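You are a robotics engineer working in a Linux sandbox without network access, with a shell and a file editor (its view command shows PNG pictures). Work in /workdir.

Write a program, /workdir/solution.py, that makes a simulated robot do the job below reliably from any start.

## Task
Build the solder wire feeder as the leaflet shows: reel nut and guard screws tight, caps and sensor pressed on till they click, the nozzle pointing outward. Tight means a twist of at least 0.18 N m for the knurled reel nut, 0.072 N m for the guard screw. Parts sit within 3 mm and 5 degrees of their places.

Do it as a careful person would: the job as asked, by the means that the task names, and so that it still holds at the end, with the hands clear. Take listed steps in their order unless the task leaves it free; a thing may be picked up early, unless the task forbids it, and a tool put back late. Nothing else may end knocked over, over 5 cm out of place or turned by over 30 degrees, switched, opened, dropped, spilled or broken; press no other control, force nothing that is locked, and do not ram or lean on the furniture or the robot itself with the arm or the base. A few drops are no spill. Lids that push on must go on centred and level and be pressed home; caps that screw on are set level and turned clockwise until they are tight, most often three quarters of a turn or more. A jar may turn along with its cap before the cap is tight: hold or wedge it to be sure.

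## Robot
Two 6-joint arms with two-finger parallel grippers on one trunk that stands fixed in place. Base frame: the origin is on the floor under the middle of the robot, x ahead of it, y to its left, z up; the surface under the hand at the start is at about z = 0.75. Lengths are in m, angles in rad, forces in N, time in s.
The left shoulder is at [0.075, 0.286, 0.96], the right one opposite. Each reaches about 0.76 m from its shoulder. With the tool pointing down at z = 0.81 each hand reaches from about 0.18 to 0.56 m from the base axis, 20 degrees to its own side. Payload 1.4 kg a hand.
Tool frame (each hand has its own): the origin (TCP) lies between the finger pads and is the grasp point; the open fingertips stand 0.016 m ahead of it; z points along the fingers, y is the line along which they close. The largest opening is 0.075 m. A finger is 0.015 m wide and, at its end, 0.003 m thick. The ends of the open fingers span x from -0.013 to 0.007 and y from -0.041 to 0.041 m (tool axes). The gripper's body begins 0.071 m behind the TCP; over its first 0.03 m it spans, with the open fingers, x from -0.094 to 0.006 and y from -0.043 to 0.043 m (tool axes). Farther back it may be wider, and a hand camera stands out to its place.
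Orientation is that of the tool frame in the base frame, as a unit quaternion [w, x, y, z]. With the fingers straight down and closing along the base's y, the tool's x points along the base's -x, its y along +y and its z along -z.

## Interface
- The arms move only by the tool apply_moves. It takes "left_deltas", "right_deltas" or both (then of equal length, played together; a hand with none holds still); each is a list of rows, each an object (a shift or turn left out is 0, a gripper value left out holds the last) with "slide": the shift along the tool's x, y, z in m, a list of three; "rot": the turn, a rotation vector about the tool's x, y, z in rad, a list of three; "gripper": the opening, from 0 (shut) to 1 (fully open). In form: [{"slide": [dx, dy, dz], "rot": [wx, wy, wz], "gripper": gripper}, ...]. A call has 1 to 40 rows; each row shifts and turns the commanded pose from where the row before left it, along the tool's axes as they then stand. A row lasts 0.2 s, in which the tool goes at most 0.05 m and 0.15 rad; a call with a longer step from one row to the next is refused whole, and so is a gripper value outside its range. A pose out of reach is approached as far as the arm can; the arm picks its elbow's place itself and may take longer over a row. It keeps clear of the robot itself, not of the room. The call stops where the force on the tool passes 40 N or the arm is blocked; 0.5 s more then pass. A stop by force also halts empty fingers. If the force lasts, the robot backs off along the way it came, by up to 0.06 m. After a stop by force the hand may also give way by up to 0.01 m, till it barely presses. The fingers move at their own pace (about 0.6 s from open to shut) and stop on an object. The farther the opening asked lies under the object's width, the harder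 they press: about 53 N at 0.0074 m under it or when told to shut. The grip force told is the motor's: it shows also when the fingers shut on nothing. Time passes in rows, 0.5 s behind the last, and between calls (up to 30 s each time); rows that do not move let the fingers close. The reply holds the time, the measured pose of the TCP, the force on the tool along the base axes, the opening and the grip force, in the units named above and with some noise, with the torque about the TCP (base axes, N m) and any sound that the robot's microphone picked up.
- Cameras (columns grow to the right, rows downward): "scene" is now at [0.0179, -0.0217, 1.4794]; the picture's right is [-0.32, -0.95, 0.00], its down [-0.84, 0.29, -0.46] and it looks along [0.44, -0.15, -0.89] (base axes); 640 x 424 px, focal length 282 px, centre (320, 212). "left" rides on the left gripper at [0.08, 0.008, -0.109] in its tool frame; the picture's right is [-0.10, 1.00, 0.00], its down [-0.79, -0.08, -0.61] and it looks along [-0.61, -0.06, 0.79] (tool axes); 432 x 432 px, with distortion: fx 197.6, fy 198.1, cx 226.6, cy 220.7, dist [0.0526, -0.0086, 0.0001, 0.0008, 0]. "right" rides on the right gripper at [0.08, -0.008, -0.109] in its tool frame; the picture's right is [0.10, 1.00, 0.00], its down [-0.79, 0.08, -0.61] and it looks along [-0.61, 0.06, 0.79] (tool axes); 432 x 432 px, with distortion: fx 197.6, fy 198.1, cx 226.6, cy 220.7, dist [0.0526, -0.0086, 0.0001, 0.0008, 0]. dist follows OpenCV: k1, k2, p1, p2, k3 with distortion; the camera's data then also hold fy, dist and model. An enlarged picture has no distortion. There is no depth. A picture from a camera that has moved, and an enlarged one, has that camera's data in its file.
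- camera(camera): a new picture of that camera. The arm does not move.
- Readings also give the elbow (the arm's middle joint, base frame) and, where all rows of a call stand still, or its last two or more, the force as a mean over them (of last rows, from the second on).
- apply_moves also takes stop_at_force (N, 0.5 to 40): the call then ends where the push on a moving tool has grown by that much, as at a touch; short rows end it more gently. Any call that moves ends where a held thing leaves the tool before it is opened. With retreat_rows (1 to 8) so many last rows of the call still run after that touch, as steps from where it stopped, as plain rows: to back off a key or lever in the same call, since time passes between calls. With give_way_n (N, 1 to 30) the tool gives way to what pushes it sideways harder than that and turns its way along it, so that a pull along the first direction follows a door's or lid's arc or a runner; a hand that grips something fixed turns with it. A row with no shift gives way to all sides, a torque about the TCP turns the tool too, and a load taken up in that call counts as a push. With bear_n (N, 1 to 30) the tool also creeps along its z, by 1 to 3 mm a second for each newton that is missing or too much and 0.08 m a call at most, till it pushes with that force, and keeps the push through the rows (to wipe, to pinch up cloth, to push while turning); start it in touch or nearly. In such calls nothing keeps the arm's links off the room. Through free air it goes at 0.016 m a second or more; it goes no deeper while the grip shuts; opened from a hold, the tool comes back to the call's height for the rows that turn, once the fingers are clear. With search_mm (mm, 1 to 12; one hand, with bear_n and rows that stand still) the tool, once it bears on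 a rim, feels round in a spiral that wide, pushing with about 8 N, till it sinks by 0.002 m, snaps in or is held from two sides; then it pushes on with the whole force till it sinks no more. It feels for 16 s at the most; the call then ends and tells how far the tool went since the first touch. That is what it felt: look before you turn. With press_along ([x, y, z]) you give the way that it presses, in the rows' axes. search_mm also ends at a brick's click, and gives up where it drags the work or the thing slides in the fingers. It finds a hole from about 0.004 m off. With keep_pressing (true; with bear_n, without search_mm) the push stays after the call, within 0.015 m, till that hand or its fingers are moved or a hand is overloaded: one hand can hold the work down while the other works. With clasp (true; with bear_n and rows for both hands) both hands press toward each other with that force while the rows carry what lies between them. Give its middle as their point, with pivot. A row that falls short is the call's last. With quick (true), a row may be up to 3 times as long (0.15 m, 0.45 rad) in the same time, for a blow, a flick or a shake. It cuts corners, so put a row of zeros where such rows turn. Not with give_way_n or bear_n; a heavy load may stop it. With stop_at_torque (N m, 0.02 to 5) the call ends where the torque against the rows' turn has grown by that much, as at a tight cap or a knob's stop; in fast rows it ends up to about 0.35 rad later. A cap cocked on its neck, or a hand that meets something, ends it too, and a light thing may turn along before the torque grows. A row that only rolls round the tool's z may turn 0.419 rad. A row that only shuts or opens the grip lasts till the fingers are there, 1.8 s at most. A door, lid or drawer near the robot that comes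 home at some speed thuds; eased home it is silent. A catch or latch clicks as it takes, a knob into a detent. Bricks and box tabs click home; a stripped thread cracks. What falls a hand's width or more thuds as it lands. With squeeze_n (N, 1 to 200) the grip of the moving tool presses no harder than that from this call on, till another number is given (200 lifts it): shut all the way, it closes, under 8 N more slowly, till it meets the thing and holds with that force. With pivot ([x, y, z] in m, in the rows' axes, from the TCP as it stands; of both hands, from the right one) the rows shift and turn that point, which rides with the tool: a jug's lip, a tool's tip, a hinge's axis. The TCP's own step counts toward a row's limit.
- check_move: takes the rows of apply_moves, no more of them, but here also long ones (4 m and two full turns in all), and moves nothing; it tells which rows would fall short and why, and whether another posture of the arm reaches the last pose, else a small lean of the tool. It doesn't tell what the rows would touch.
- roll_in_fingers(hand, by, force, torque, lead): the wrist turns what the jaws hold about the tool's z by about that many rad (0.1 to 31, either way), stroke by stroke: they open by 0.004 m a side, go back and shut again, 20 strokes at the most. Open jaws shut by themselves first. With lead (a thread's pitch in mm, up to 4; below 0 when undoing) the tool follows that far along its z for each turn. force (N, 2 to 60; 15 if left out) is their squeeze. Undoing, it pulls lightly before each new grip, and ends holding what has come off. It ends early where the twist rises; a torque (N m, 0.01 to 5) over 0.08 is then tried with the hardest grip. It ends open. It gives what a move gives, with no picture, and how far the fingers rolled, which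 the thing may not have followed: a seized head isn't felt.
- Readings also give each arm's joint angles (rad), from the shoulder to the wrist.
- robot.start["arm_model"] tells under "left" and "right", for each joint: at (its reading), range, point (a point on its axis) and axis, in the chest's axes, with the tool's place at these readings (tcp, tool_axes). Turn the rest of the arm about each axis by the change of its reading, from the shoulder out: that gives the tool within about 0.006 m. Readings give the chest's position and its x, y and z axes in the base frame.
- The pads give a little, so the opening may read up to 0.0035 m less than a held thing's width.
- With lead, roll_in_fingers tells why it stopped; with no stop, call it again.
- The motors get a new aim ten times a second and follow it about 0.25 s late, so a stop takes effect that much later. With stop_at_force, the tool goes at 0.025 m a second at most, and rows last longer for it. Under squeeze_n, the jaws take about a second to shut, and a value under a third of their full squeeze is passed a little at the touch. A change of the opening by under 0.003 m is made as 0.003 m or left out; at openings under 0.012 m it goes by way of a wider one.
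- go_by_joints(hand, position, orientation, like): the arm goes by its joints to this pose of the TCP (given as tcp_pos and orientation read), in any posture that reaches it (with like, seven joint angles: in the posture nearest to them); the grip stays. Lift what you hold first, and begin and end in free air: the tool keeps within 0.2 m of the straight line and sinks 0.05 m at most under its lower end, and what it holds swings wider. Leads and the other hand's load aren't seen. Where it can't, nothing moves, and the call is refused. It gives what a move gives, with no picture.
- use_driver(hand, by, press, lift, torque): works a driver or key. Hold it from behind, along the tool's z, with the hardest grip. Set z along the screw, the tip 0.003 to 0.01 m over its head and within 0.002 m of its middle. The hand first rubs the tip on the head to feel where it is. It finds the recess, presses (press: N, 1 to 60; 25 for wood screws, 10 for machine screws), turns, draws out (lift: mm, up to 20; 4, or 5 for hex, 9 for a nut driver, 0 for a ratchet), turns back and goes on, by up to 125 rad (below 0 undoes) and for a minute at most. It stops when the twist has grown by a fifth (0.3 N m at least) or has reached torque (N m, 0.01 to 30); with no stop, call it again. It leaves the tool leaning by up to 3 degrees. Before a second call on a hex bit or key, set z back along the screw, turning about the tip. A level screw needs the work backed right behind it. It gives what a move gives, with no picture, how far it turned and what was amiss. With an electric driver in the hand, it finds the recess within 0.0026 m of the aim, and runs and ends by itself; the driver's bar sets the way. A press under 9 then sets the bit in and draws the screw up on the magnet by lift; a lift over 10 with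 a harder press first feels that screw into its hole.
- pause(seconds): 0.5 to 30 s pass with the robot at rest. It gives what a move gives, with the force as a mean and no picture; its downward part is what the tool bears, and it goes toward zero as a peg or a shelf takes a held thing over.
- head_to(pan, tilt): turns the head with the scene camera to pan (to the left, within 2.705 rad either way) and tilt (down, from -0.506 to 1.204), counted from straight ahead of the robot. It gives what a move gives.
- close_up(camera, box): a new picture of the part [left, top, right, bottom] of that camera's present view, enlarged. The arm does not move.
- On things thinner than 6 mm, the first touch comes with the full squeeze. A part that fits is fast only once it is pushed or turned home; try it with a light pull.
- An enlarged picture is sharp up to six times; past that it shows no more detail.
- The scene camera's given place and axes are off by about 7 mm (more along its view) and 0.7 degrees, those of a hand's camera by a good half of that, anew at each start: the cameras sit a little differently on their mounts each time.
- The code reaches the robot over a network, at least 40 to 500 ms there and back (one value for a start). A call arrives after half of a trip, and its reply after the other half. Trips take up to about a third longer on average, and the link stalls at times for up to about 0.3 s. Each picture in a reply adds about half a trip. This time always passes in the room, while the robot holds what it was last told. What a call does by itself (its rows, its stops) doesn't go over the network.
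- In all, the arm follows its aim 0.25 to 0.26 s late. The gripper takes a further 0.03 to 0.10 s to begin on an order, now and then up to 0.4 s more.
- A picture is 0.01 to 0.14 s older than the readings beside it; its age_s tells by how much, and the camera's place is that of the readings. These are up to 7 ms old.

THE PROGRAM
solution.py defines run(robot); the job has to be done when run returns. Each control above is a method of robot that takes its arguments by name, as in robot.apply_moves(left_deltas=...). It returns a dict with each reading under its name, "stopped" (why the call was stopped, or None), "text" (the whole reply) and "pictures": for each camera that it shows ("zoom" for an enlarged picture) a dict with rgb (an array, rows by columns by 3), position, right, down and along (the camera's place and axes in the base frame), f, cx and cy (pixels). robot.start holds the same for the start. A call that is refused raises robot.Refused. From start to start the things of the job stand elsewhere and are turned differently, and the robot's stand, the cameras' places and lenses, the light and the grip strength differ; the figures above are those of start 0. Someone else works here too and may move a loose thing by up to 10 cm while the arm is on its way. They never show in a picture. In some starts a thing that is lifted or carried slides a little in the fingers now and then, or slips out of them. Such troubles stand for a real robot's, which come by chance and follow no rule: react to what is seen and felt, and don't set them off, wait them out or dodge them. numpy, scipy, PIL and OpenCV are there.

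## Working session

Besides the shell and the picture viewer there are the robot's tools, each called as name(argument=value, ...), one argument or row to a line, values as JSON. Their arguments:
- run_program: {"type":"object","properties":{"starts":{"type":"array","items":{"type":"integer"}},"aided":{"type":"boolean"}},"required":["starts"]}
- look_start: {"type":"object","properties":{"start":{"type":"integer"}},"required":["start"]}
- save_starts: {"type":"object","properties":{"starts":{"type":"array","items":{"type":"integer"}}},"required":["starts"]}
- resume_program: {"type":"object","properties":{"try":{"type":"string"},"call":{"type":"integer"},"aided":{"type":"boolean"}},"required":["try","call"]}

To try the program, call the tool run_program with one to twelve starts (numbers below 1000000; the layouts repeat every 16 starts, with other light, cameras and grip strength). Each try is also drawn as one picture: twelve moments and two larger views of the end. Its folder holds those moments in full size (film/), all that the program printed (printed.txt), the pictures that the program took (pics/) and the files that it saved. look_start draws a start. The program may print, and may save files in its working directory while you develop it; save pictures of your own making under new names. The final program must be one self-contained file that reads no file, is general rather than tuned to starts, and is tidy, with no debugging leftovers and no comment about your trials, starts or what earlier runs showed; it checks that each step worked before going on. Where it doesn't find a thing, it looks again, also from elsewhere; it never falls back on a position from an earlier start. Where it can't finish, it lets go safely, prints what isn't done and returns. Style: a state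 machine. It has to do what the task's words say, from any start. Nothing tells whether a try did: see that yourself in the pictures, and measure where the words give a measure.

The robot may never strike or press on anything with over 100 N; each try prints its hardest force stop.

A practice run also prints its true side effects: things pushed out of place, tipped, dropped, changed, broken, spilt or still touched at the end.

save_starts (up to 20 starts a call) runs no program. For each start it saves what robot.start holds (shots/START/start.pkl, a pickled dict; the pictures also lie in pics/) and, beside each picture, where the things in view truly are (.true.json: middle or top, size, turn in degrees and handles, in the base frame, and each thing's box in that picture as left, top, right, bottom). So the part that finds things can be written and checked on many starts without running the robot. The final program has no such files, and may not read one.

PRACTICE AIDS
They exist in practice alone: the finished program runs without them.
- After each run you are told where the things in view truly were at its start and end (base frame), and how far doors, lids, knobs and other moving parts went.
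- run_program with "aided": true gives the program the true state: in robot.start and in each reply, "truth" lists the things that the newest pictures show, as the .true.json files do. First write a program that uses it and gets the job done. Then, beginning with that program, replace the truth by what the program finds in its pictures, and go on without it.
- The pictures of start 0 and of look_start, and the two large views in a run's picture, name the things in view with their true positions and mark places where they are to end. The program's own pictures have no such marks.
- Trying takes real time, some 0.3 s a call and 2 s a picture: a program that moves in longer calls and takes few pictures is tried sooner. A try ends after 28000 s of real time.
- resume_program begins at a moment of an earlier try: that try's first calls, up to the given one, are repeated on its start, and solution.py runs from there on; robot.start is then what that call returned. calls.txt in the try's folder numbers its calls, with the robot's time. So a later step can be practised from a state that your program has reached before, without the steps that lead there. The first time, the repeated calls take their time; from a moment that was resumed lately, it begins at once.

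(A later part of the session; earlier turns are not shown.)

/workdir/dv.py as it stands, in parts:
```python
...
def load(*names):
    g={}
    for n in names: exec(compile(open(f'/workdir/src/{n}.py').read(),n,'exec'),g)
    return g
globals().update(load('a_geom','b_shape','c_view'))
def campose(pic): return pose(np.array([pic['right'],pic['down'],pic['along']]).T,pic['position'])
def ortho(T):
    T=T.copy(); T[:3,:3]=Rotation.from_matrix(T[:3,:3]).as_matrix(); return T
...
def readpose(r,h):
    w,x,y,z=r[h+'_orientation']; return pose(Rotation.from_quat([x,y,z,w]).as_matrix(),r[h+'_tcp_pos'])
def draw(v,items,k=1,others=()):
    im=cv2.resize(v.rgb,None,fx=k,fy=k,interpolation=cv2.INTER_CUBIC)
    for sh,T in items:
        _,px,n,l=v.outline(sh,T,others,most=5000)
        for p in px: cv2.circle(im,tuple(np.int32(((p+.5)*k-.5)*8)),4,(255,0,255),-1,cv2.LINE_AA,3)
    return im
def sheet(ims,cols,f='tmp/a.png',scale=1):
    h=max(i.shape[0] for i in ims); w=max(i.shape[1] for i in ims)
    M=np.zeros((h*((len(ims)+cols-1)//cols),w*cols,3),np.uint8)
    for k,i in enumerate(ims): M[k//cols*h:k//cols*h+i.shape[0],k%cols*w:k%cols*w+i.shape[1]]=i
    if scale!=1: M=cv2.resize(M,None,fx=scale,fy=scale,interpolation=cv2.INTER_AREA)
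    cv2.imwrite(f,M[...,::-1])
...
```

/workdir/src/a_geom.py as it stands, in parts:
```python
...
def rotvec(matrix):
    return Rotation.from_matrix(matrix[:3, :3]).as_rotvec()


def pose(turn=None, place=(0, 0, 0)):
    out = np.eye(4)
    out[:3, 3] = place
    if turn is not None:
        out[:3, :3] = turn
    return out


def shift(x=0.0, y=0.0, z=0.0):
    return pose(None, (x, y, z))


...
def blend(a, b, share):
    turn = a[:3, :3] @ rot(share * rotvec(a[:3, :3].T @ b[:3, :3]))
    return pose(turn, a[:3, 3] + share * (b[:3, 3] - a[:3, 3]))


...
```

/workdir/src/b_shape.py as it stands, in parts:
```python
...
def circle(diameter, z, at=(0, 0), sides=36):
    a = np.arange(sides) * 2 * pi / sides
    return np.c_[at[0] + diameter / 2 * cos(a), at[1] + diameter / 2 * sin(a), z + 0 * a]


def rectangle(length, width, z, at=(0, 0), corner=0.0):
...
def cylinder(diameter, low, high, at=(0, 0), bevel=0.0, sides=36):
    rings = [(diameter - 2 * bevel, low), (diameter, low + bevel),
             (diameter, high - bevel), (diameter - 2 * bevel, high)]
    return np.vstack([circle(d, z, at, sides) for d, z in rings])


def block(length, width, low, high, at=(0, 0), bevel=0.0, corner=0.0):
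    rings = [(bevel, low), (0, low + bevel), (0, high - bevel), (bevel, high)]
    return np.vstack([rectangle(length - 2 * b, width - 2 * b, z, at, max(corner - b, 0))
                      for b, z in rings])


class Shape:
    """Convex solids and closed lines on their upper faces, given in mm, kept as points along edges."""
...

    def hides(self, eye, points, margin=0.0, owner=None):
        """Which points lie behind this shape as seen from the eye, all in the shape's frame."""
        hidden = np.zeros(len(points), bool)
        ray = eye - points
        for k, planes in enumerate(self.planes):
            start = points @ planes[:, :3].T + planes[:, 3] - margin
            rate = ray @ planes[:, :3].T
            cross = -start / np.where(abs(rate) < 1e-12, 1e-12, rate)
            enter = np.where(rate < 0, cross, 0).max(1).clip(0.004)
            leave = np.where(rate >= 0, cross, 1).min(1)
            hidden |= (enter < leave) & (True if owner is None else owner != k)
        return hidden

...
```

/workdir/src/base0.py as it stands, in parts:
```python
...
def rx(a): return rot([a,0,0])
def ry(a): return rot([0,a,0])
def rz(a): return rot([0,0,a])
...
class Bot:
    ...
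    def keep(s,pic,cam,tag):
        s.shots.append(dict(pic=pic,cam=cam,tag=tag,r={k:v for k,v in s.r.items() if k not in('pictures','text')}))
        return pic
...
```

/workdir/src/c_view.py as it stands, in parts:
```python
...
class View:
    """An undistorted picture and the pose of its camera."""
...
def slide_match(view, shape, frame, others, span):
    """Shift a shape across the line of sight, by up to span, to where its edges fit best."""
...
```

```bash
cd /workdir; cat t2.py t4.py t6.py; cat exp.py; cat shots/0/pics/000_scene.true.json | head -c 5000
```

```text
from dimfit import *
S=pickle.load(open('runs/008_start13/shots.pkl','rb'))
c=[s for s in S if s['tag']=='chassis']
poses=[p@shift(0,0,-.006) for p in pickle.load(open("tmp/poses.pkl","rb"))]
H=46
def build(bv,cr,L,W,sx,fd,fh,sd,sh,td,th,cx,cl,cw,ch,p1,p2,pl,pw,rx_,ry_,rfd,rfh,pd,ph,qy,qd,qh,hole):
    solids=[np.vstack([rectangle(L,W,H-bv,corner=cr),rectangle(L-2*bv,W-2*bv,H,corner=cr-bv)]),cylinder(fd,H,H+fh,(sx,0)),cylinder(sd,H,H+sh,(sx,0),1),cylinder(td,H+sh-2,H+th,(sx,0),1),block(cl,cw,H,H+ch,(cx,0),0.8)]
    marks=[rectangle(pl,pw,H,(p1,0)),rectangle(pl,pw,H,(p2,0)),circle(td-2,H+th+.01,(sx,0))]
    for s in(1,-1):
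        solids+=[cylinder(rfd,H,H+rfh,(rx_,s*ry_)),cylinder(pd,H,H+ph,(rx_,s*ry_),1),np.vstack([circle(qd,H,(rx_,s*qy)),cylinder(qd,H,H+qh,(rx_,s*qy),1)])]
        marks+=[circle(hole,H+qh,(rx_,s*qy)),circle(pd-2,H+ph,(rx_,s*ry_))]
    return Shape(solids,marks,[block(226,92,0,H-2)],spacing=1.5)
par=dict(bv=1,cr=4.5,L=230,W=96,sx=-77,fd=28,fh=2,sd=16,sh=60,td=8,th=72,cx=-24,cl=8,cw=14,ch=9,p1=10,p2=84.3,pl=16,pw=24,rx_=46.5,ry_=12.25,rfd=14,rfh=3,pd=7,ph=24,qy=35.5,qd=10,qh=36,hole=5.5)
tips=Shape([block(20,12,-60,17)])
G=[]
for k in range(4):
    vs=[view_of(s['pic']) for s in c[5*k+1:5*k+5]]
    G.append([vs,poses[k],[(tips,readpose(c[5*k]['r'],'right'),.006)]])
# triangulate tops from rectified picks
def tri(pts):
    A=np.zeros((3,3));b=np.zeros(3)
    for k,(u,v) in pts.items():
        P=np.array([(u%960)/4-120,52-(v%416)/4,H]); e=apply(inv(poses[k]),G[k][0][0].eye)*1000
        d=unit(P-e); M=np.eye(3)-np.outer(d,d); A+=M;b+=M@e
    return np.linalg.solve(A,b)-(0,0,H)
print('thread',tri({0:(22,127),2:(145,605)}))
print('post-',tri({0:(678,340),1:(1612,385),2:(727,782),3:(1635,655)}))
print('post+',tri({1:(1613,50),2:(727,447)}))
print('pin-',tri({0:(673,238),1:(1616,271),2:(707,673),3:(1630,581)}))
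print('pin+',tri({0:(672,129),1:(1616,160),2:(707,564),3:(1630,467)}))
print('conn',tri({0:(377,202),1:(1335,211),2:(385,622),3:(1333,597)}))
pickle.dump(0,open('tmp/x','wb'))
import sys
if len(sys.argv)>1:
    par.update(eval(sys.argv[1]))
    par=dimfit(build,par,[k for k in par if k not in('L','W')],G,(5,4,3,2,1.5))
    sh=build(**par)
    sheet([draw(G[k][0][j],[(sh,G[k][1])],others=G[k][2]) for k,j in((0,1),(1,1),(2,1),(3,0),(3,1),(3,2),(1,2),(0,3))],4)
    pickle.dump([g[1] for g in G],open('tmp/poses2.pkl','wb'))
from dimfit import *
import sys
D='runs/007_start13/pics/'
def ring(D,h,b,bore): return Shape([cylinder(D,0,h,bevel=b)],[circle(bore,h)])
def pinch(D,h,b,bore,w): return Shape([cylinder(D,0,h,bevel=b)],[circle(bore,h),circle(w,h)])
def drive(D,h,b,bore,top): return Shape([cylinder(D,0,h,bevel=b)],[circle(bore,h,sides=6),circle(top,h)])
def cap(D,h,b): return Shape([np.vstack([circle(D-.6,0),circle(D,.3),circle(D,h-b),circle(D-2*b,h)])],[circle(D-2*b,h)])
def reel(D,h,t,bore,core): return Shape([cylinder(D,0,t,bevel=.3),cylinder(D,h-t,h,bevel=.3),cylinder(core,t,h-t)],[circle(bore,h)])
def inlet(l,w,h,b): return Shape([block(l,w,0,h,bevel=b)])
def nozzle(l,w,h,b,tz,tl,d0,d1): return Shape([block(l,w,0,h,bevel=b),apply(shift(0,0,tz)@ry(pi/2),np.vstack([circle(d0,10,sides=16),circle(d1,tl,sides=16)]))],hidden=[apply(shift(0,0,tz)@ry(pi/2),cylinder(9,7,10,sides=6))])
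def sensor(l,w,h,b,hb,pw,pl): return Shape([block(l,w,0,hb,bevel=b)]+[block(pl,pw,hb,h,(0,s*(w-pw)/2),bevel=b) for s in(1,-1)])
def guard(l,w,h,t,cr,wl,ww,hole,hy,b): return Shape([block(l,w,h-t,h,bevel=b,corner=cr)],[rectangle(wl,ww,h),circle(hole,h,(0,hy)),circle(hole,h,(0,-hy))])
def screw(D,hh,L,d,b,bz): return Shape([np.vstack([circle(D,L),circle(D,L+hh-bz),circle(D-2*b,L+hh)]),cylinder(d,0,L,bevel=.4)],spacing=.5)
def at(x,y,yaw): return shift(x,y,.75)@rz(radians(yaw))
J={'disc':(ring,dict(D=40,h=8,b=.4,bore=18),'b bore h',at(.325,.115,0),[6]),
'nut':(ring,dict(D=28,h=15,b=.6,bore=9.6),'b bore h',at(.435,.06,0),[44]),
'reel':(reel,dict(D=56,h=36,t=2,bore=18,core=48),'t bore core',at(.223,-.11,0),[84]),
'pinch':(pinch,dict(D=24,h=12,b=.8,bore=9,w=14.4),'b bore w h',at(.249,-.193,0),[94]),
'drive':(drive,dict(D=24,h=12,b=.3,bore=11.5,top=23),'b bore top',at(.49,-.184,-105),[90]),
'cap':(cap,dict(D=13,h=10,b=1.2),'b h',at(.363,-.315,0),[116]),
'inlet':(inlet,dict(l=14,w=22,h=28,b=.8),'b l h',at(.239,.004,69),[12,17,22]),
'nozzle':(nozzle,dict(l=14,w=22,h=28,b=.8,tz=19,tl=30,d0=4.6,d1=2.4),'b l h tz tl d0 d1',at(.238,.158,-115)@shift(-.0115),[28,33,38]),
'sensor':(sensor,dict(l=16,w=28,h=22,b=.8,hb=12,pw=10,pl=16),'b l h hb pw pl',at(.332,.191,78)@shift(0,0,.008)@ry(pi/2)@shift(0,0,-.011),[50,55,60]),
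'guard':(guard,dict(l=46,w=92,h=8,t=4,cr=6,wl=25,ww=45,hole=6,hy=36,b=.5),'l t cr wl ww hole hy b',at(.341,-.512,-5),[100,105,110]),
'screw':(screw,dict(D=8.4,hh=4,L=12,d=4,b=1.5,bz=1.5),'D hh d b bz',at(.374,.018,128)@shift(0,0,.003)@ry(radians(78))@shift(0,0,-.008),[66,71,76]),
}
ims=[]
for n,(f,par,free,T,pics) in J.items():
    sh=f(**par); G=[]
    for k in pics:
        v=view_file(D+'%03d_zoom'%k); best=None
        c=apply(T,sh.middle)
        for yaw in ([0] if n not in('sensor','screw','drive') else np.arange(0,360,90) if n!='drive' else (0,15,30,45)):
            T1=shift(*c)@rz(radians(yaw))@shift(*-c)@T
            T1,sc=slide_match(v,sh,T1,(),.02)
            F=Fit([v],sh,T1,[.008]*3+[.04,.04,.1],reach=10)
            F=Fit([v],sh,F.pose,[.008]*3+[.04,.04,.1],reach=5,expected=T1)
            if best is None or F.quality>best[0].quality: best=(F,yaw)
        F=best[0]; G.append([[v],F.pose,()])
        print(n,k,'yaw',best[1],'q %.2f'%F.quality,(apply(F.pose,sh.middle)-c)*1000,degrees(rotvec(F.pose@inv(T))))
    par=dimfit(f,par,free.split(),G,(4,3,2,1.5),sig=1.5)
    for g in G[:2]:
        im=draw(g[0][0],[(f(**par),g[1])]); u=np.int32(g[0][0].pixel(apply(g[1],sh.middle))).clip(160,272); ims.append(im[u[1]-160:u[1]+160,u[0]-160:u[0]+160])
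sheet(ims,6)
from dimfit import *
import dimfit as df
class FV:
    """a view of one finger: shifts/mirrors the shape"""
    def __init__(s,v,side,w): s.v,s.side,s.w=v,side,w
    def outline(s,sh,T,others=(),most=500):
        a=T@shift(0,s.side*s.w/2); o=T@shift(0,-s.side*s.w/2)
        P,px,n,l=s.v.outline(sh.f[s.side],a,[(sh.f[-s.side],o,.0003)],most)
        k=(P[:,2]>-.034)&(abs(P[:,1])+s.w/2>.003)
        return P[k],px[k],n[k],l[k]
    def nearest_edges(s,*a): return s.v.nearest_edges(*a)
def finger(side,xa,xb,xc,zc,xe,y0,y1,t0,t1,t2,zk,xo,xk,zb,zt,r):
    m=np.array([1,side,1])
    yi=lambda z:y0+(y1-y0)*(16-z)/56
    xi=lambda z:xc+(xe-xc)*(zc-z)/(zc+40)
    tip=np.array([(xa,y0,16),(xb,y0,zb),(xo,1.3,zt),(xo,t0,zt-r),(xb,t0,zb-r),(xc,yi(zc),zc),(xi(zk),yi(zk),zk),(xa,yi(zk),zk),(xk,yi(zk)+1.3,zk),(xk,t1,zk),(xi(zk)+4,t1-2,zk)])*m
    base=np.array([(xi(zk),yi(zk),zk),(xa,yi(zk),zk),(xk,yi(zk)+1.3,zk),(xk,t1,zk),(xi(zk)+4,t1-2,zk),(xe,yi(-40),-40),(xa,yi(-40),-40),(xk,yi(-40)+1.3,-40),(xk,t2,-40),(xe+4,t2-6,-40)])*m
    print(np.round(tip,1).tolist(),np.round(base,1).tolist()) if SHOW and side==1 else 0
    sh=Shape([tip,base],spacing=.7)
    k=abs(sh.point[:,2]-zk*MM)>1e-6
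    for n in 'point tangent face other_face owner length'.split(): setattr(sh,n,getattr(sh,n)[k])
    return sh
SHOW=0
class Both:
    def __init__(s,**p): s.f={k:finger(k,**p) for k in(1,-1)}; s.middle=np.zeros(3)
par=dict(xa=4.8,xb=-5,xc=-16,zc=7,xe=-53,y0=0,y1=2.3,t0=2.6,t1=6.6,t2=16.7,zk=-13,xo=6.5,xk=7,zb=16,zt=15.5,r=1)
G=[]
for st in (15,31):
    S=pickle.load(open(f'runs/009_start{st}/shots.pkl','rb'))
    for h in('right','left'):
        z=[s for s in S if s['tag']=='finger' and 'dist' not in s['pic'] and s['cam']==h]
        vs=[]
        for s,sides in zip(z,[(1,),(-1,),(1,),(-1,),(1,-1),(1,-1)]):
            v=View(s['pic'],inv(readpose(s['r'],h))@ortho(campose(s['pic'])))
            vs+=[FV(v,k,s['r'][h+'_gripper_width']) for k in sides]
        # coarse: slide
        sh=Both(**par)
        T,_=slide_match(vs[-1].v,Shape([c*1000 for k in(1,-1) for c in sh.f[k].corners]),np.eye(4),(),.008)
        G.append([vs,T,()]); print(T[:3,3]*1000,vs[0].v.eye*1000)
free=[k for k in par if k not in('xa',)]
par=dimfit(Both,par,free,G,(12,9,6,4,3,2,1.5,1.5),leeway=(.003,)*3+(.005,)*3,sig=2)
for g in G: print(g[1][:3,3]*1000,degrees(rotvec(g[1])),apply(inv(g[1]),g[0][0].v.eye)*1000)
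SHOW=1;sh=Both(**par); ims=[]
for g in (G[0],G[3]):
  for j in ([0],[1],[4,5],[6,7]):
    im=g[0][j[0]].v.rgb.copy()
    for k in j:
        for p in g[0][k].outline(sh,g[1],most=999)[1]: cv2.circle(im,tuple(np.int32(p*8)),4,(255,0,255),-1,cv2.LINE_AA,3)
    ims.append(im)
sheet(ims,4)
def main(b,robot):
    b.play({h:b.jpath(h,PARK) for h in SIDE})
    C=pose(rz(radians(-90)),(0.454,-0.034,0.75))
    rng=np.random.default_rng(0)
    for h in SIDE:
        s=SIDE[h]
        b.goj(h,tool((0.36,-s*0.42,.88),0,0))
        for w in (.075,.04,.02,0):
            b.grip(h,w); b.play({h:[{}]*2})
            for sy in ((1,-1) if w>.03 else (0,)):
                p=b.cam(h,'finger') if sy>=0 else p
                u,v=project(p,apply(b.T(h),(0,sy*w/2,0.0))); b.zoom(h,u,v,45,'finger')
        n=0
        while n<16:
            p=np.array([rng.uniform(.22,.52),-s*rng.uniform(-.15,.3),rng.uniform(.9,.96)])
            T=tool(p,np.arctan2(p[1]+s*.3,p[0]-.06)+rng.uniform(-1.9,1.9),rng.uniform(-.35,.6))
            if ik(h,T) is None: continue
            Cm=inv(T)@pose(None,apply(C,(0,0,.046))); d=Cm[:3,3]-(.08,0,-.109)
            x=np.array([d[1],d@(-.79,0,-.61),d@(-.61,0,.79)])
            if x[2]<.1 or abs(x[0]/x[2])>.5 or not -.7<x[1]/x[2]<-.1: continue
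            b.goj(h,T); n+=1
            pic=dict(position=apply(b.T(h),(.08,-s*.008,-.109)),f=197.6,cx=226.6,cy=220.7)
            for k,vec in (('right',(s*.1,1,0)),('down',(-.79,s*.08,-.61)),('along',(-.61,s*.06,.79))): pic[k]=b.T(h)[:3,:3]@vec
            uv=project(pic,apply(C,[(x,y,.046) for x in(-.12,.12) for y in(-.05,.05)]))
            u,v=(uv.min(0)+uv.max(0))/2; b.zoom(h,u,v,min(np.ptp(uv,axis=0).max()/2+5,150),'chassis')
        b.play({h:b.jpath(h,PARK)})
    h='right'
    for n,P,az in (('guard',(0.312,-0.346,.754),0.),('screw',(0.413,-0.4,.753),-0.3),('drive',(0.31,-0.192,.756),0.4)):
        b.grip(h,.075)
        T=tool((0,0,0),az,.65); T[:3,3]=np.array(P)-T[:3,:3]@(0.045,0,0.0)
        T[2,3]=max(T[2,3],.785)
        b.goj(h,pose(None,(0,0,.08))@T); b.gol(h,T)
        p=b.cam(h,n); u,v=project(p,P); b.zoom(h,u,v,70 if n=='guard' else 40,n)
        b.gol(h,pose(None,(0,0,.08))@T)
{"time_s": 0.0, "things": [{"name": "feeder chassis", "centre": [0.345, -0.157, 0.806], "size": [0.23, 0.096, 0.112], "yaw": 57.0, "tilt": 0, "foot_top_z": [0.75, 0.862], "box": [281, 191, 370, 244]}, {"name": "brake disc", "centre": [0.265, 0.023, 0.754], "size": [0.04, 0.04, 0.008], "yaw": 34.0, "tilt": 0, "foot_top_z": [0.75, 0.758], "box": [264, 258, 280, 273]}, {"name": "solder wire reel", "centre": [0.506, -0.242, 0.768], "size": [0.056, 0.056, 0.036], "yaw": 106.0, "tilt": 0, "foot_top_z": [0.75, 0.786]}, {"name": "reel collar", "centre": [0.51, -0.09, 0.755], "size": [0.032, 0.032, 0.01], "yaw": -80.0, "tilt": 0, "foot_top_z": [0.75, 0.76], "box": [282, 176, 293, 186]}, {"name": "drive roller", "centre": [0.202, -0.263, 0.756], "size": [0.024, 0.024, 0.012], "yaw": 149.0, "tilt": 0, "foot_top_z": [0.75, 0.762], "box": [376, 249, 385, 258]}, {"name": "pinch roller", "centre":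 [0.199, -0.191, 0.756], "size": [0.024, 0.024, 0.012], "yaw": 81.0, "tilt": 0, "foot_top_z": [0.75, 0.762], "box": [351, 258, 361, 268]}, {"name": "inlet guide", "centre": [0.296, 0.139, 0.764], "size": [0.014, 0.022, 0.028], "yaw": -72.0, "tilt": 0, "foot_top_z": [0.75, 0.778], "box": [220, 261, 231, 273]}, {"name": "outlet nozzle", "centre": [0.316, 0.088, 0.764], "size": [0.037, 0.022, 0.028], "yaw": 99.0, "tilt": 0, "foot_top_z": [0.75, 0.778], "box": [236, 246, 252, 259]}, {"name": "roller guard", "centre": [0.359, -0.509, 0.754], "size": [0.046, 0.092, 0.008], "yaw": -161.0, "tilt": 0, "foot_top_z": [0.75, 0.758], "box": [417, 170, 447, 196]}, {"name": "knurled reel nut", "centre": [0.421, 0.032, 0.757], "size": [0.028, 0.028, 0.015], "yaw": 78.0, "tilt": 0, "foot_top_z": [0.75, 0.765], "box": [251, 211, 260, 221]}, {"name": "roller cap", "centre": [0.277, -0.313, 0.755], "size": [0.013, 0.013, 0.01], "yaw": 87.0, "tilt": 0, "foot_top_z": [0.75, 0.76]}, {"name": "roller cap", "centre": [0.362, -0.398, 0.755], "size": [0.013, 0.013, 0.01], "yaw": 100.0, "tilt": 0, "foot_top_z": [0.75, 0.76]}, {"name": "wire sensor", "centre": [0.507, 0.018, 0.758], "size": [0.016, 0.028, 0.022], "yaw": 120.0, "tilt": 90, "foot_top_z": [0.75, 0.766], "box": [247, 185, 259, 197]}, {"name": "guard screw", "centre": [0.338, -0.341, 0.753], "size": [0.009, 0.009, 0.016], "yaw": 145.0, "tilt": 78, "foot_top_z": [0.746, 0.761]}, {"name": "electric cross screwdriver", "centre": [0.514, -0.37, 0.909], "size": [0.042, 0.042, 0.134], "yaw": -90.0, "tilt": 0, "foot_top_z": [0.842, 0.976], "box": [368, 122, 387, 140]}, {"name": "way bar (green end pushed in: it drives in; red: o", "centre": [0.509, -0.37, 0.858], "moves": "slides", "axis": [-1.0, 0.0, -0.01], "now": 0.005, "shut_open": [-0.005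, 0.005]}]}
```

View /workdir/start0/pics/000_scene.png

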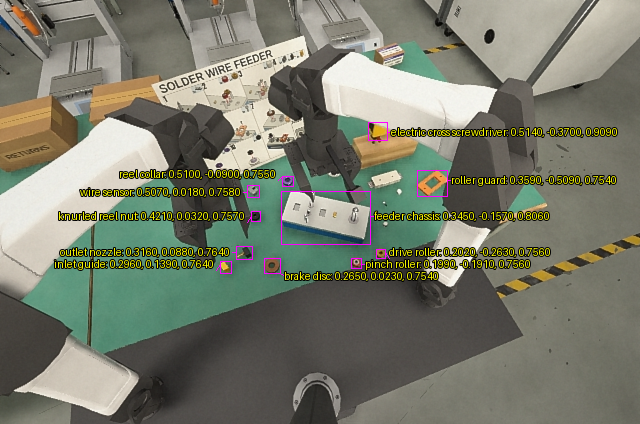

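```bash
cd /workdir; cat > src/d_models.py <<'EOF'
# ---------------------------------------------------------------- the kit (mm)

DECK = 46
SPINDLE, CONNECTOR, INLET_POCKET, NOZZLE_POCKET = (-76, 0), (-24, 0), (10, 0), (84, 0)
ROUND_SHAFT, HEX_SHAFT = (46, -12.3), (46, 12.3)
POSTS = (46, -36), (46, 36)


def chassis_shape():
    solids = [np.vstack([rectangle(230, 96, DECK - 0.8, corner=5), rectangle(228.4, 94.4, DECK, corner=4.2)]),
              cylinder(28, DECK, DECK + 2, SPINDLE), cylinder(16, DECK, DECK + 54.5, SPINDLE, 1),
              cylinder(8, DECK + 52.5, DECK + 66, SPINDLE, 1), block(7.7, 13.6, DECK, DECK + 8, CONNECTOR, 0.8)]
    marks = [rectangle(16.2, 24.2, DECK, at) for at in (INLET_POCKET, NOZZLE_POCKET)]
    marks.append(circle(6, DECK + 66.01, SPINDLE))
    for shaft, post in zip((ROUND_SHAFT, HEX_SHAFT), POSTS):
        solids += [cylinder(14, DECK, DECK + 4, shaft), cylinder(7, DECK, DECK + 23.5, shaft, 1),
                   np.vstack([circle(10, DECK, post), cylinder(10, DECK, DECK + 32.5, post, 1)])]
        marks += [circle(5.3, DECK + 32.5, post), circle(5, DECK + 23.5, shaft)]
    return Shape(solids, marks, [block(226, 92, 0, DECK - 2)], spacing=1.5)


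def finger_shape(side):
    """One finger in the tool frame, with the jaws shut."""
    seam = [(-30.1, 0.7, -10.8), (4.8, 0.7, -10.8), (5.2, 2, -10.8), (5.2, 7.7, -10.8), (-26.1, 5.7, -10.8)]
    tip = [(4.8, -0.1, 16), (-5.5, -0.1, 16), (5.1, 1.3, 16.7), (5.1, 2.9, 16.7), (-5.5, 2.9, 16.1), (-18.5, 0.3, 4.2)]
    root = [(-52.7, 1.6, -40), (4.8, 1.6, -40), (5.2, 2.9, -40), (5.2, 19.8, -40), (-48.7, 13.8, -40)]
    return [np.array(seam + end) * (1, side, 1) for end in (tip, root)]


def jaws_shape(width):
    shape = Shape([solid + (0, side * width / MM / 2, 0) for side in (1, -1) for solid in finger_shape(side)],
                  spacing=0.7)
    shape.keep((abs(shape.point[:, 2] + 10.8 * MM) > 1e-6) & (shape.point[:, 2] > -34 * MM))
    return shape
EOF
python - <<'EOF'
import re
s=open('/workdir/src/b_shape.py').read()
s=s.replace('''    def hides(self, eye''','''    def keep(self, chosen):
        for name in ("point", "tangent", "face", "other_face", "owner", "length"):
            setattr(self, name, getattr(self, name)[chosen])

    def hides(self, eye''')
open('/workdir/src/b_shape.py','w').write(s)
s=open('/workdir/dv.py').read()
s=s.replace("'c_view')","'c_view','d_models')")
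open('/workdir/dv.py','w').write(s)
EOF
cat > t7.py <<'EOF'
from dv import *
import time
CH=chassis_shape(); C=shift(.454,-.034,.75)@rz(-pi/2)
out={}
ims=[]
for st in (15,31):
    S=pickle.load(open(f'runs/009_start{st}/shots.pkl','rb'))
    for h in('right','left'):
        z=[s for s in S if s['tag']=='finger' and 'dist' not in s['pic'] and s['cam']==h]
        vs=[View(s['pic'],inv(readpose(s['r'],h))@ortho(campose(s['pic']))) for s in z[:2]]
        J=jaws_shape(z[0]['r'][h+'_gripper_width'])
        Ts=[slide_match(v,J,np.eye(4),(),.008)[0] for v in vs]
        F=Fit(vs,J,blend(*Ts,.5),(.004,)*3+(.006,)*3,expected=np.eye(4),reach=14)
        F=Fit(vs,J,F.pose,(.004,)*3+(.006,)*3,expected=np.eye(4),reach=5)
        print(st,h,F.quality,F.pose[:3,3]*1000,degrees(rotvec(F.pose)),np.sqrt(np.diag(F.doubt))*1000)
        mount=inv(F.pose)
        L=[]
        for s in S:
            if s['tag']=='chassis' and s['cam']==h:
                R=readpose(s['r'],h); v=View(s['pic'],R@mount@inv(R)@ortho(campose(s['pic'])))
                oth=[(jaws_shape(0.),R,.002)]
                t=time.time()
                T,sc=slide_match(v,CH,C,oth,.025)
                G=Fit([v],CH,T,(.015,)*3+(.06,)*3,oth,reach=14)
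                G=Fit([v],CH,G.pose,(.015,)*3+(.06,)*3,oth,reach=5,expected=T)
                true=C@inv(G.pose)@R
                q=np.delete(s['r'][h+'_joint angles'],2)
                print('  q%.2f'%G.quality,(true[:3,3]-R[:3,3])*1000,degrees(rotvec(true@inv(R))),q,np.sqrt(np.diag(G.doubt))*1000,'%.2f'%(time.time()-t))
                L.append(dict(q=q,R=R,true=true,G=G.pose,doubt=G.doubt,quality=G.quality,cam=v.camera,r=s['r']))
                if len(L)<4: ims.append(draw(v,[(CH,G.pose)],others=oth))
        out[st,h]=L
pickle.dump(out,open('tmp/arm.pkl','wb'))
sheet(ims,4)
EOF
export OMP_NUM_THREADS=1 OPENBLAS_NUM_THREADS=1; python t7.py
```

```text
15 right 1.0 [ 4.31 -4.27 -3.26] [-0.15 -0.12  0.22] [0.02 0.03 0.06 1.26 1.16 1.62]
  q0.79 [-3.95  3.56  6.2 ] [ 0.42 -2.16 -1.75] [ 0.36  0.44  1.48  0.7   1.48 -0.17] [0.07 0.13 0.2  1.32 1.98 0.86] 0.50
  q0.93 [-4.52  5.65  1.86] [ 0.54 -2.74 -1.46] [ 0.67  0.82  0.93  1.28  1.46 -0.8 ] [0.06 0.07 0.21 2.3  2.82 0.94] 0.49
  q0.89 [-3.78  5.52  1.52] [ 0.51 -2.7  -1.38] [ 0.6   0.83  0.85  1.44  1.52 -1.01] [0.06 0.05 0.17 2.02 3.11 0.72] 0.39
  q0.89 [-0.44  5.37  1.86] [ 0.67 -3.09 -1.33] [0.69 0.58 1.15 1.49 1.91 1.78] [0.11 0.07 0.21 1.56 1.98 1.31] 0.37
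  q0.95 [0.46 1.55 1.35] [-0.22 -2.51 -1.32] [0.42 0.43 1.4  1.29 1.62 1.26] [0.07 0.06 0.16 1.45 1.97 0.93] 0.38
  q0.83 [-3.49  2.88  1.47] [-0.58 -2.31 -1.12] [ 0.32  0.68  0.99  1.51  1.22 -1.67] [0.05 0.12 0.17 1.12 2.29 0.65] 0.39
  q0.69 [4.76 7.38 3.14] [ 0.01  0.35 -1.36] [ 0.65  0.79  1.    1.38  1.58 -0.6 ] [0.09 0.07 0.32 3.3  4.4  1.24] 0.39
  q0.90 [-2.53  3.58  6.52] [ 0.5  -2.2  -1.61] [ 0.36 -0.03  1.98  0.73  1.63  0.09] [0.22 0.22 0.3  1.57 1.98 1.17] 0.39
  q0.86 [-2.67  3.04  2.71] [-0.   -2.62 -1.7 ] [ 0.42  0.82  0.95  1.23  1.44 -0.77] [0.04 0.07 0.11 1.03 1.99 0.6 ] 0.39
  q0.90 [-4.42  4.93  3.26] [ 0.25 -2.87 -1.44] [ 0.58  0.73  0.96  1.45  1.58 -1.79] [0.06 0.07 0.18 1.68 2.58 0.7 ] 0.39
  q0.93 [0.22 4.19 3.06] [ 0.65 -2.57 -1.22] [0.64 0.52 1.25 1.38 1.88 1.59] [0.08 0.05 0.17 1.26 2.21 1.09] 0.40
  q0.92 [-7.65  7.3   3.8 ] [ 2.32 -2.13 -0.9 ] [1.21 0.46 1.35 1.24 2.02 1.36] [0.36 0.16 0.25 1.83 1.71 2.49] 0.38
  q0.91 [-5.    4.22  1.88] [ 0.09 -2.65 -1.56] [ 0.58  0.98  0.53  1.52  1.3  -1.23] [0.08 0.1  0.25 2.3  3.28 1.23] 0.37
  q0.88 [-2.45  0.23  1.03] [-0.86 -1.95 -1.3 ] [ 0.19  0.64  1.13  1.4   1.15 -1.65] [0.05 0.14 0.13 0.87 1.75 0.64] 0.39
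  q0.85 [-2.35  3.91  5.21] [ 0.32 -1.9  -1.8 ] [ 0.53  0.1   1.86  0.86  1.44 -0.33] [0.19 0.17 0.28 1.73 2.21 1.28] 0.50
  q0.94 [-1.41  3.98  4.03] [ 1.03 -2.54 -1.43] [0.68 0.43 1.53 1.01 1.84 1.03] [0.11 0.07 0.14 1.49 1.85 1.32] 0.48
15 left 1.0 [ 4.15 -1.33 -0.1 ] [-0.37 -0.01 -0.15] [0.03 0.02 0.07 1.24 1.13 1.69]
  q0.92 [-0.04  8.76 -6.67] [ 3.54  0.79 -0.12] [0.82 0.69 1.2  0.83 1.58 0.02] [0.1  0.06 0.14 1.23 1.92 1.26] 0.48
  q0.87 [-0.59  8.16 -5.3 ] [ 2.9   1.05 -0.02] [ 0.59  0.02  1.91  0.78  1.44 -0.27] [0.18 0.24 0.22 1.4  1.84 1.45] 0.49
  q0.92 [-1.91  7.93 -5.96] [ 3.23  1.12 -0.14] [0.65 1.01 0.52 1.3  1.69 0.34] [0.05 0.05 0.12 1.14 2.16 0.96] 0.48
  q0.94 [ 1.52 10.16 -6.92] [ 3.71  0.07 -0.06] [1.04 0.15 1.83 0.68 1.71 0.27] [0.21 0.07 0.16 1.28 1.6  1.67] 0.47
  q0.91 [-1.2   9.61 -1.22] [ 3.74  0.63 -0.25] [ 0.73  0.45  1.49  1.05  1.35 -1.01] [0.07 0.08 0.14 1.02 1.49 0.72] 0.48
  q0.85 [-2.27  5.   -4.37] [ 2.69  1.35 -0.15] [ 0.49  0.79  0.84  1.15  1.5  -0.15] [0.04 0.14 0.17 1.18 1.65 0.59] 0.50
  q0.94 [-1.28  7.24 -3.16] [ 3.26  1.28 -0.28] [0.64 0.55 1.4  0.9  1.79 0.61] [0.11 0.09 0.16 1.43 2.11 1.14] 0.50
  q0.87 [-2.55  7.26 -4.35] [ 2.42  1.37 -0.45] [ 0.47  0.56  1.3   1.1   1.25 -1.05] [0.05 0.12 0.13 1.25 1.19 0.61] 0.50
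  q0.86 [-1.99  9.07 -5.73] [ 2.84  0.74 -0.47] [ 0.57  0.39  1.47  1.17  1.13 -1.31] [0.06 0.14 0.18 1.4  1.68 0.71] 0.50
  q0.85 [ 2.   10.26  0.2 ] [ 3.21  0.83 -0.79] [ 0.86  0.54  1.39  1.17  1.53 -0.73] [0.08 0.07 0.16 1.35 1.86 0.84] 0.50
  q0.81 [ 0.18  4.31 -9.97] [ 2.26  1.42 -0.22] [0.53 0.48 1.39 0.73 1.63 0.09] [0.05 0.09 0.14 1.1  1.81 0.76] 0.50
  q0.87 [-1.8   5.85 -6.55] [ 2.84  1.31 -0.1 ] [0.58 0.4  1.54 0.63 1.73 0.24] [0.08 0.11 0.15 1.08 1.66 0.77] 0.47
  q0.92 [ 0.43  9.23 -6.43] [ 3.35  0.71 -0.01] [ 0.78  0.12  1.84  0.7   1.46 -0.22] [0.15 0.12 0.18 1.14 1.73 1.04] 0.50
  q0.91 [-0.86  6.51 -1.69] [ 3.14  0.93 -0.68] [0.66 0.57 1.33 1.15 1.81 1.21] [0.12 0.08 0.17 2.07 2.15 1.63] 0.49
  q0.86 [-2.82  4.54 -4.19] [ 2.57  1.46 -0.12] [ 0.43  0.57  1.24  0.93  1.5  -0.17] [0.04 0.12 0.12 0.82 1.38 0.55] 0.49
  q0.90 [-1.35  7.32 -5.17] [ 2.94  1.19 -0.08] [ 0.56  0.21  1.71  0.83  1.35 -0.5 ] [0.09 0.12 0.14 1.01 1.25 0.71] 0.50
31 right 0.9955633260405617 [ 4.45 -0.71 -0.39] [ 0.09 -0.18  0.06] [0.02 0.02 0.06 1.18 1.11 1.62]
  q0.88 [-3.02  2.46  7.4 ] [-0.08 -1.72 -1.64] [ 0.37  0.45  1.46  0.71  1.48 -0.16] [0.06 0.12 0.21 1.73 2.45 1.02] 0.49
  q0.94 [-1.66  3.2   3.09] [ 0.39 -2.52 -1.3 ] [ 0.67  0.81  0.96  1.26  1.46 -0.8 ] [0.06 0.07 0.21 2.61 3.03 1.02] 0.50
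  q0.92 [0.26 3.18 3.52] [ 0.45 -2.23 -1.28] [ 0.6   0.84  0.83  1.45  1.53 -1.02] [0.06 0.06 0.2  2.6  3.17 0.76] 0.50
  q0.87 [1.04 7.65 3.17] [ 0.88 -2.62 -0.91] [0.69 0.58 1.15 1.49 1.91 1.78] [0.1  0.06 0.2  1.45 2.43 1.11] 0.53
  q0.94 [0.09 4.18 1.83] [-0.36 -2.73 -1.09] [0.42 0.42 1.42 1.29 1.62 1.26] [0.07 0.06 0.16 1.4  1.75 1.  ] 0.59
  q0.89 [1.14 0.5  2.69] [-0.65 -2.07 -1.01] [ 0.32  0.67  0.99  1.51  1.21 -1.66] [0.05 0.12 0.18 1.24 2.27 0.67] 0.48
  q0.89 [-1.39  2.46  1.92] [ 0.87 -2.73 -0.93] [ 0.65  0.79  1.    1.38  1.59 -0.6 ] [0.09 0.06 0.25 2.87 2.88 1.22] 0.60
  q0.87 [-3.1   2.59  6.76] [ 0.3  -2.18 -1.43] [ 0.35 -0.03  1.98  0.73  1.62  0.09] [0.22 0.21 0.29 1.71 2.04 1.27] 0.54
  q0.91 [ 0.22 -0.27  3.91] [-0.2  -2.17 -1.53] [ 0.42  0.83  0.94  1.23  1.44 -0.76] [0.04 0.07 0.13 1.18 2.11 0.61] 0.62
  q0.97 [1.32 3.16 4.65] [-0.01 -2.54 -1.42] [ 0.58  0.73  0.96  1.45  1.57 -1.79] [0.05 0.06 0.16 1.68 2.55 0.77] 0.55
  q0.93 [0.53 6.27 2.74] [ 0.6  -2.75 -1.11] [0.64 0.51 1.26 1.37 1.88 1.58] [0.09 0.05 0.18 1.28 2.36 1.1 ] 0.61
  q0.91 [-7.6   8.54  2.22] [ 2.16 -2.31 -0.95] [1.21 0.45 1.36 1.23 2.02 1.35] [0.33 0.14 0.23 1.66 1.67 2.2 ] 0.53
  q0.94 [0.4  2.45 2.4 ] [-0.14 -2.06 -1.41] [ 0.58  0.98  0.55  1.51  1.31 -1.23] [0.08 0.09 0.24 2.36 3.38 1.25] 0.60
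  q0.85 [ 0.49 -5.49 -0.42] [ 0.21 -1.93 -1.29] [ 0.19  0.65  1.1   1.42  1.15 -1.64] [0.05 0.17 0.16 1.58 1.78 0.68] 0.52
  q0.85 [-1.2  -1.88  7.72] [ 0.69 -1.42 -1.25] [ 0.53  0.09  1.88  0.84  1.44 -0.33] [0.2  0.15 0.3  2.34 2.31 1.52] 0.45
  q0.92 [-1.82  5.2   3.1 ] [ 0.9  -2.73 -1.23] [0.67 0.43 1.52 1.03 1.84 1.03] [0.11 0.07 0.14 1.44 1.85 1.36] 0.39
31 left 1.0 [-0.44  2.22  2.95] [ 0.11 -0.28  0.15] [0.02 0.02 0.07 1.12 1.11 1.63]
  q0.88 [-0.05  9.47 -6.22] [ 3.57  0.91 -0.04] [0.82 0.69 1.2  0.83 1.58 0.02] [0.11 0.05 0.15 1.17 2.28 1.21] 0.38
  q0.93 [-1.    8.53 -4.91] [2.94 1.1  0.06] [ 0.59  0.03  1.9   0.78  1.45 -0.26] [0.19 0.24 0.22 1.28 1.87 1.29] 0.39
  q0.96 [-1.18  8.28 -5.27] [ 3.22  1.12 -0.02] [0.65 0.99 0.55 1.27 1.68 0.34] [0.05 0.05 0.13 1.2  2.26 0.88] 0.37
  q0.92 [ 0.9  10.97 -6.47] [ 3.75 -0.03  0.03] [1.04 0.16 1.83 0.68 1.71 0.26] [0.25 0.08 0.19 1.46 1.7  1.92] 0.38
  q0.80 [-0.7   7.24 -6.01] [ 3.65 -0.47  0.04] [ 0.73  0.45  1.48  1.06  1.35 -1.  ] [0.08 0.1  0.19 1.36 2.26 0.88] 0.38
  q0.91 [-2.85  5.94 -3.62] [ 2.75  1.21 -0.1 ] [ 0.49  0.78  0.85  1.14  1.51 -0.16] [0.05 0.12 0.16 1.2  1.95 0.63] 0.39
  q0.92 [-1.27  6.93 -3.43] [ 3.27  1.29 -0.19] [0.64 0.56 1.4  0.91 1.78 0.61] [0.11 0.09 0.15 1.48 2.09 1.22] 0.38
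  q0.93 [-1.59  7.23 -3.38] [ 2.74  1.39 -0.29] [ 0.47  0.56  1.3   1.09  1.26 -1.05] [0.05 0.11 0.14 1.28 1.16 0.63] 0.40
  q0.93 [-0.55  9.53 -4.03] [ 3.09  0.97 -0.34] [ 0.57  0.39  1.48  1.17  1.13 -1.31] [0.06 0.12 0.15 1.11 1.49 0.7 ] 0.39
  q0.86 [ 2.66 11.5   1.08] [ 3.19  0.82 -0.6 ] [ 0.86  0.55  1.36  1.19  1.52 -0.73] [0.08 0.07 0.17 1.39 1.94 0.86] 0.38
  q0.92 [-2.35  6.62 -6.38] [2.74 1.37 0.09] [0.53 0.48 1.41 0.71 1.63 0.07] [0.06 0.11 0.14 1.05 1.72 0.65] 0.38
  q0.90 [-1.53  7.19 -6.09] [2.99 1.59 0.13] [0.58 0.4  1.54 0.63 1.73 0.24] [0.08 0.1  0.16 1.29 2.08 0.79] 0.38
  q0.88 [ 1.02 10.89 -6.94] [3.25 0.6  0.17] [ 0.78  0.12  1.83  0.7   1.46 -0.22] [0.18 0.15 0.2  1.3  1.72 1.24] 0.39
  q0.88 [-0.12  6.1  -2.1 ] [ 3.28  0.99 -0.51] [0.67 0.57 1.32 1.16 1.81 1.21] [0.13 0.08 0.18 1.92 2.21 1.6 ] 0.38
  q0.90 [-2.84  5.05 -4.34] [ 2.62  1.42 -0.01] [ 0.43  0.57  1.25  0.92  1.51 -0.17] [0.05 0.1  0.12 0.87 1.36 0.54] 0.38
  q0.96 [-1.29  8.69 -5.49] [2.87 1.14 0.03] [ 0.55  0.21  1.71  0.84  1.33 -0.51] [0.09 0.14 0.15 1.02 1.29 0.72] 0.39
```

```bash
cd /workdir; sed -i 's/    return \[np.array(seam + end) \* (1, side, 1) for end in (tip, root)\]/    return [np.array(seam + end) * (1, side, 1) + (2.2, 0, 0) for end in (tip, root)]/' src/d_models.py
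export OMP_NUM_THREADS=1 OPENBLAS_NUM_THREADS=1; python t7.py | grep -v '^  q'
cat > t8.py <<'EOF'
from dv import *
from scipy.optimize import least_squares
DOWN=pose(np.diag([-1.,1,-1]))
def chain(hand,q):
    s=1 if hand=='right' else -1
    F=[shift(.06,-s*.3,.96)@rz(s*q[0])]
    F.append(F[-1]@shift(.02)@ry(q[1])); F.append(F[-1]@shift(0,0,.264)@ry(q[2]-pi/2)); F.append(F[-1]@shift(.245,0,.06)@ry(q[3]-pi/2))
    F.append(F[-1]@shift(0,0,-.074)@rx(-s*(q[4]-pi/2))); F.append(F[-1]@rz(-s*q[5]))
    return F,F[-1]@shift(-.044,0,-.1663)@DOWN
D=pickle.load(open('tmp/arm.pkl','rb'))
for key,L in D.items():
    h=key[1]
    e=[gap(chain(h,l['q'])[1],l['R']) for l in L]; print(key,'fk-read',np.max(e,0)*1000)
EOF
python t8.py; sed -n 1,5p src/base0.py >/dev/null
```

```text
15 right 1.0 [ 2.11 -4.28 -3.27] [-0.15 -0.12  0.22] [0.02 0.03 0.06 1.26 1.16 1.62]
15 left 1.0 [ 1.95 -1.33 -0.1 ] [-0.37 -0.01 -0.15] [0.03 0.02 0.07 1.24 1.13 1.69]
31 right 0.9955633232894563 [ 2.25 -0.71 -0.4 ] [ 0.09 -0.18  0.06] [0.02 0.02 0.06 1.18 1.11 1.62]
31 left 1.0 [-2.64  2.21  2.94] [ 0.11 -0.28  0.15] [0.02 0.02 0.07 1.12 1.11 1.63]
(15, 'right') fk-read [0.78 2.66]
(15, 'left') fk-read [0.77 2.97]
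(31, 'right') fk-read [0.79 2.96]
(31, 'left') fk-read [0.74 3.37]
```

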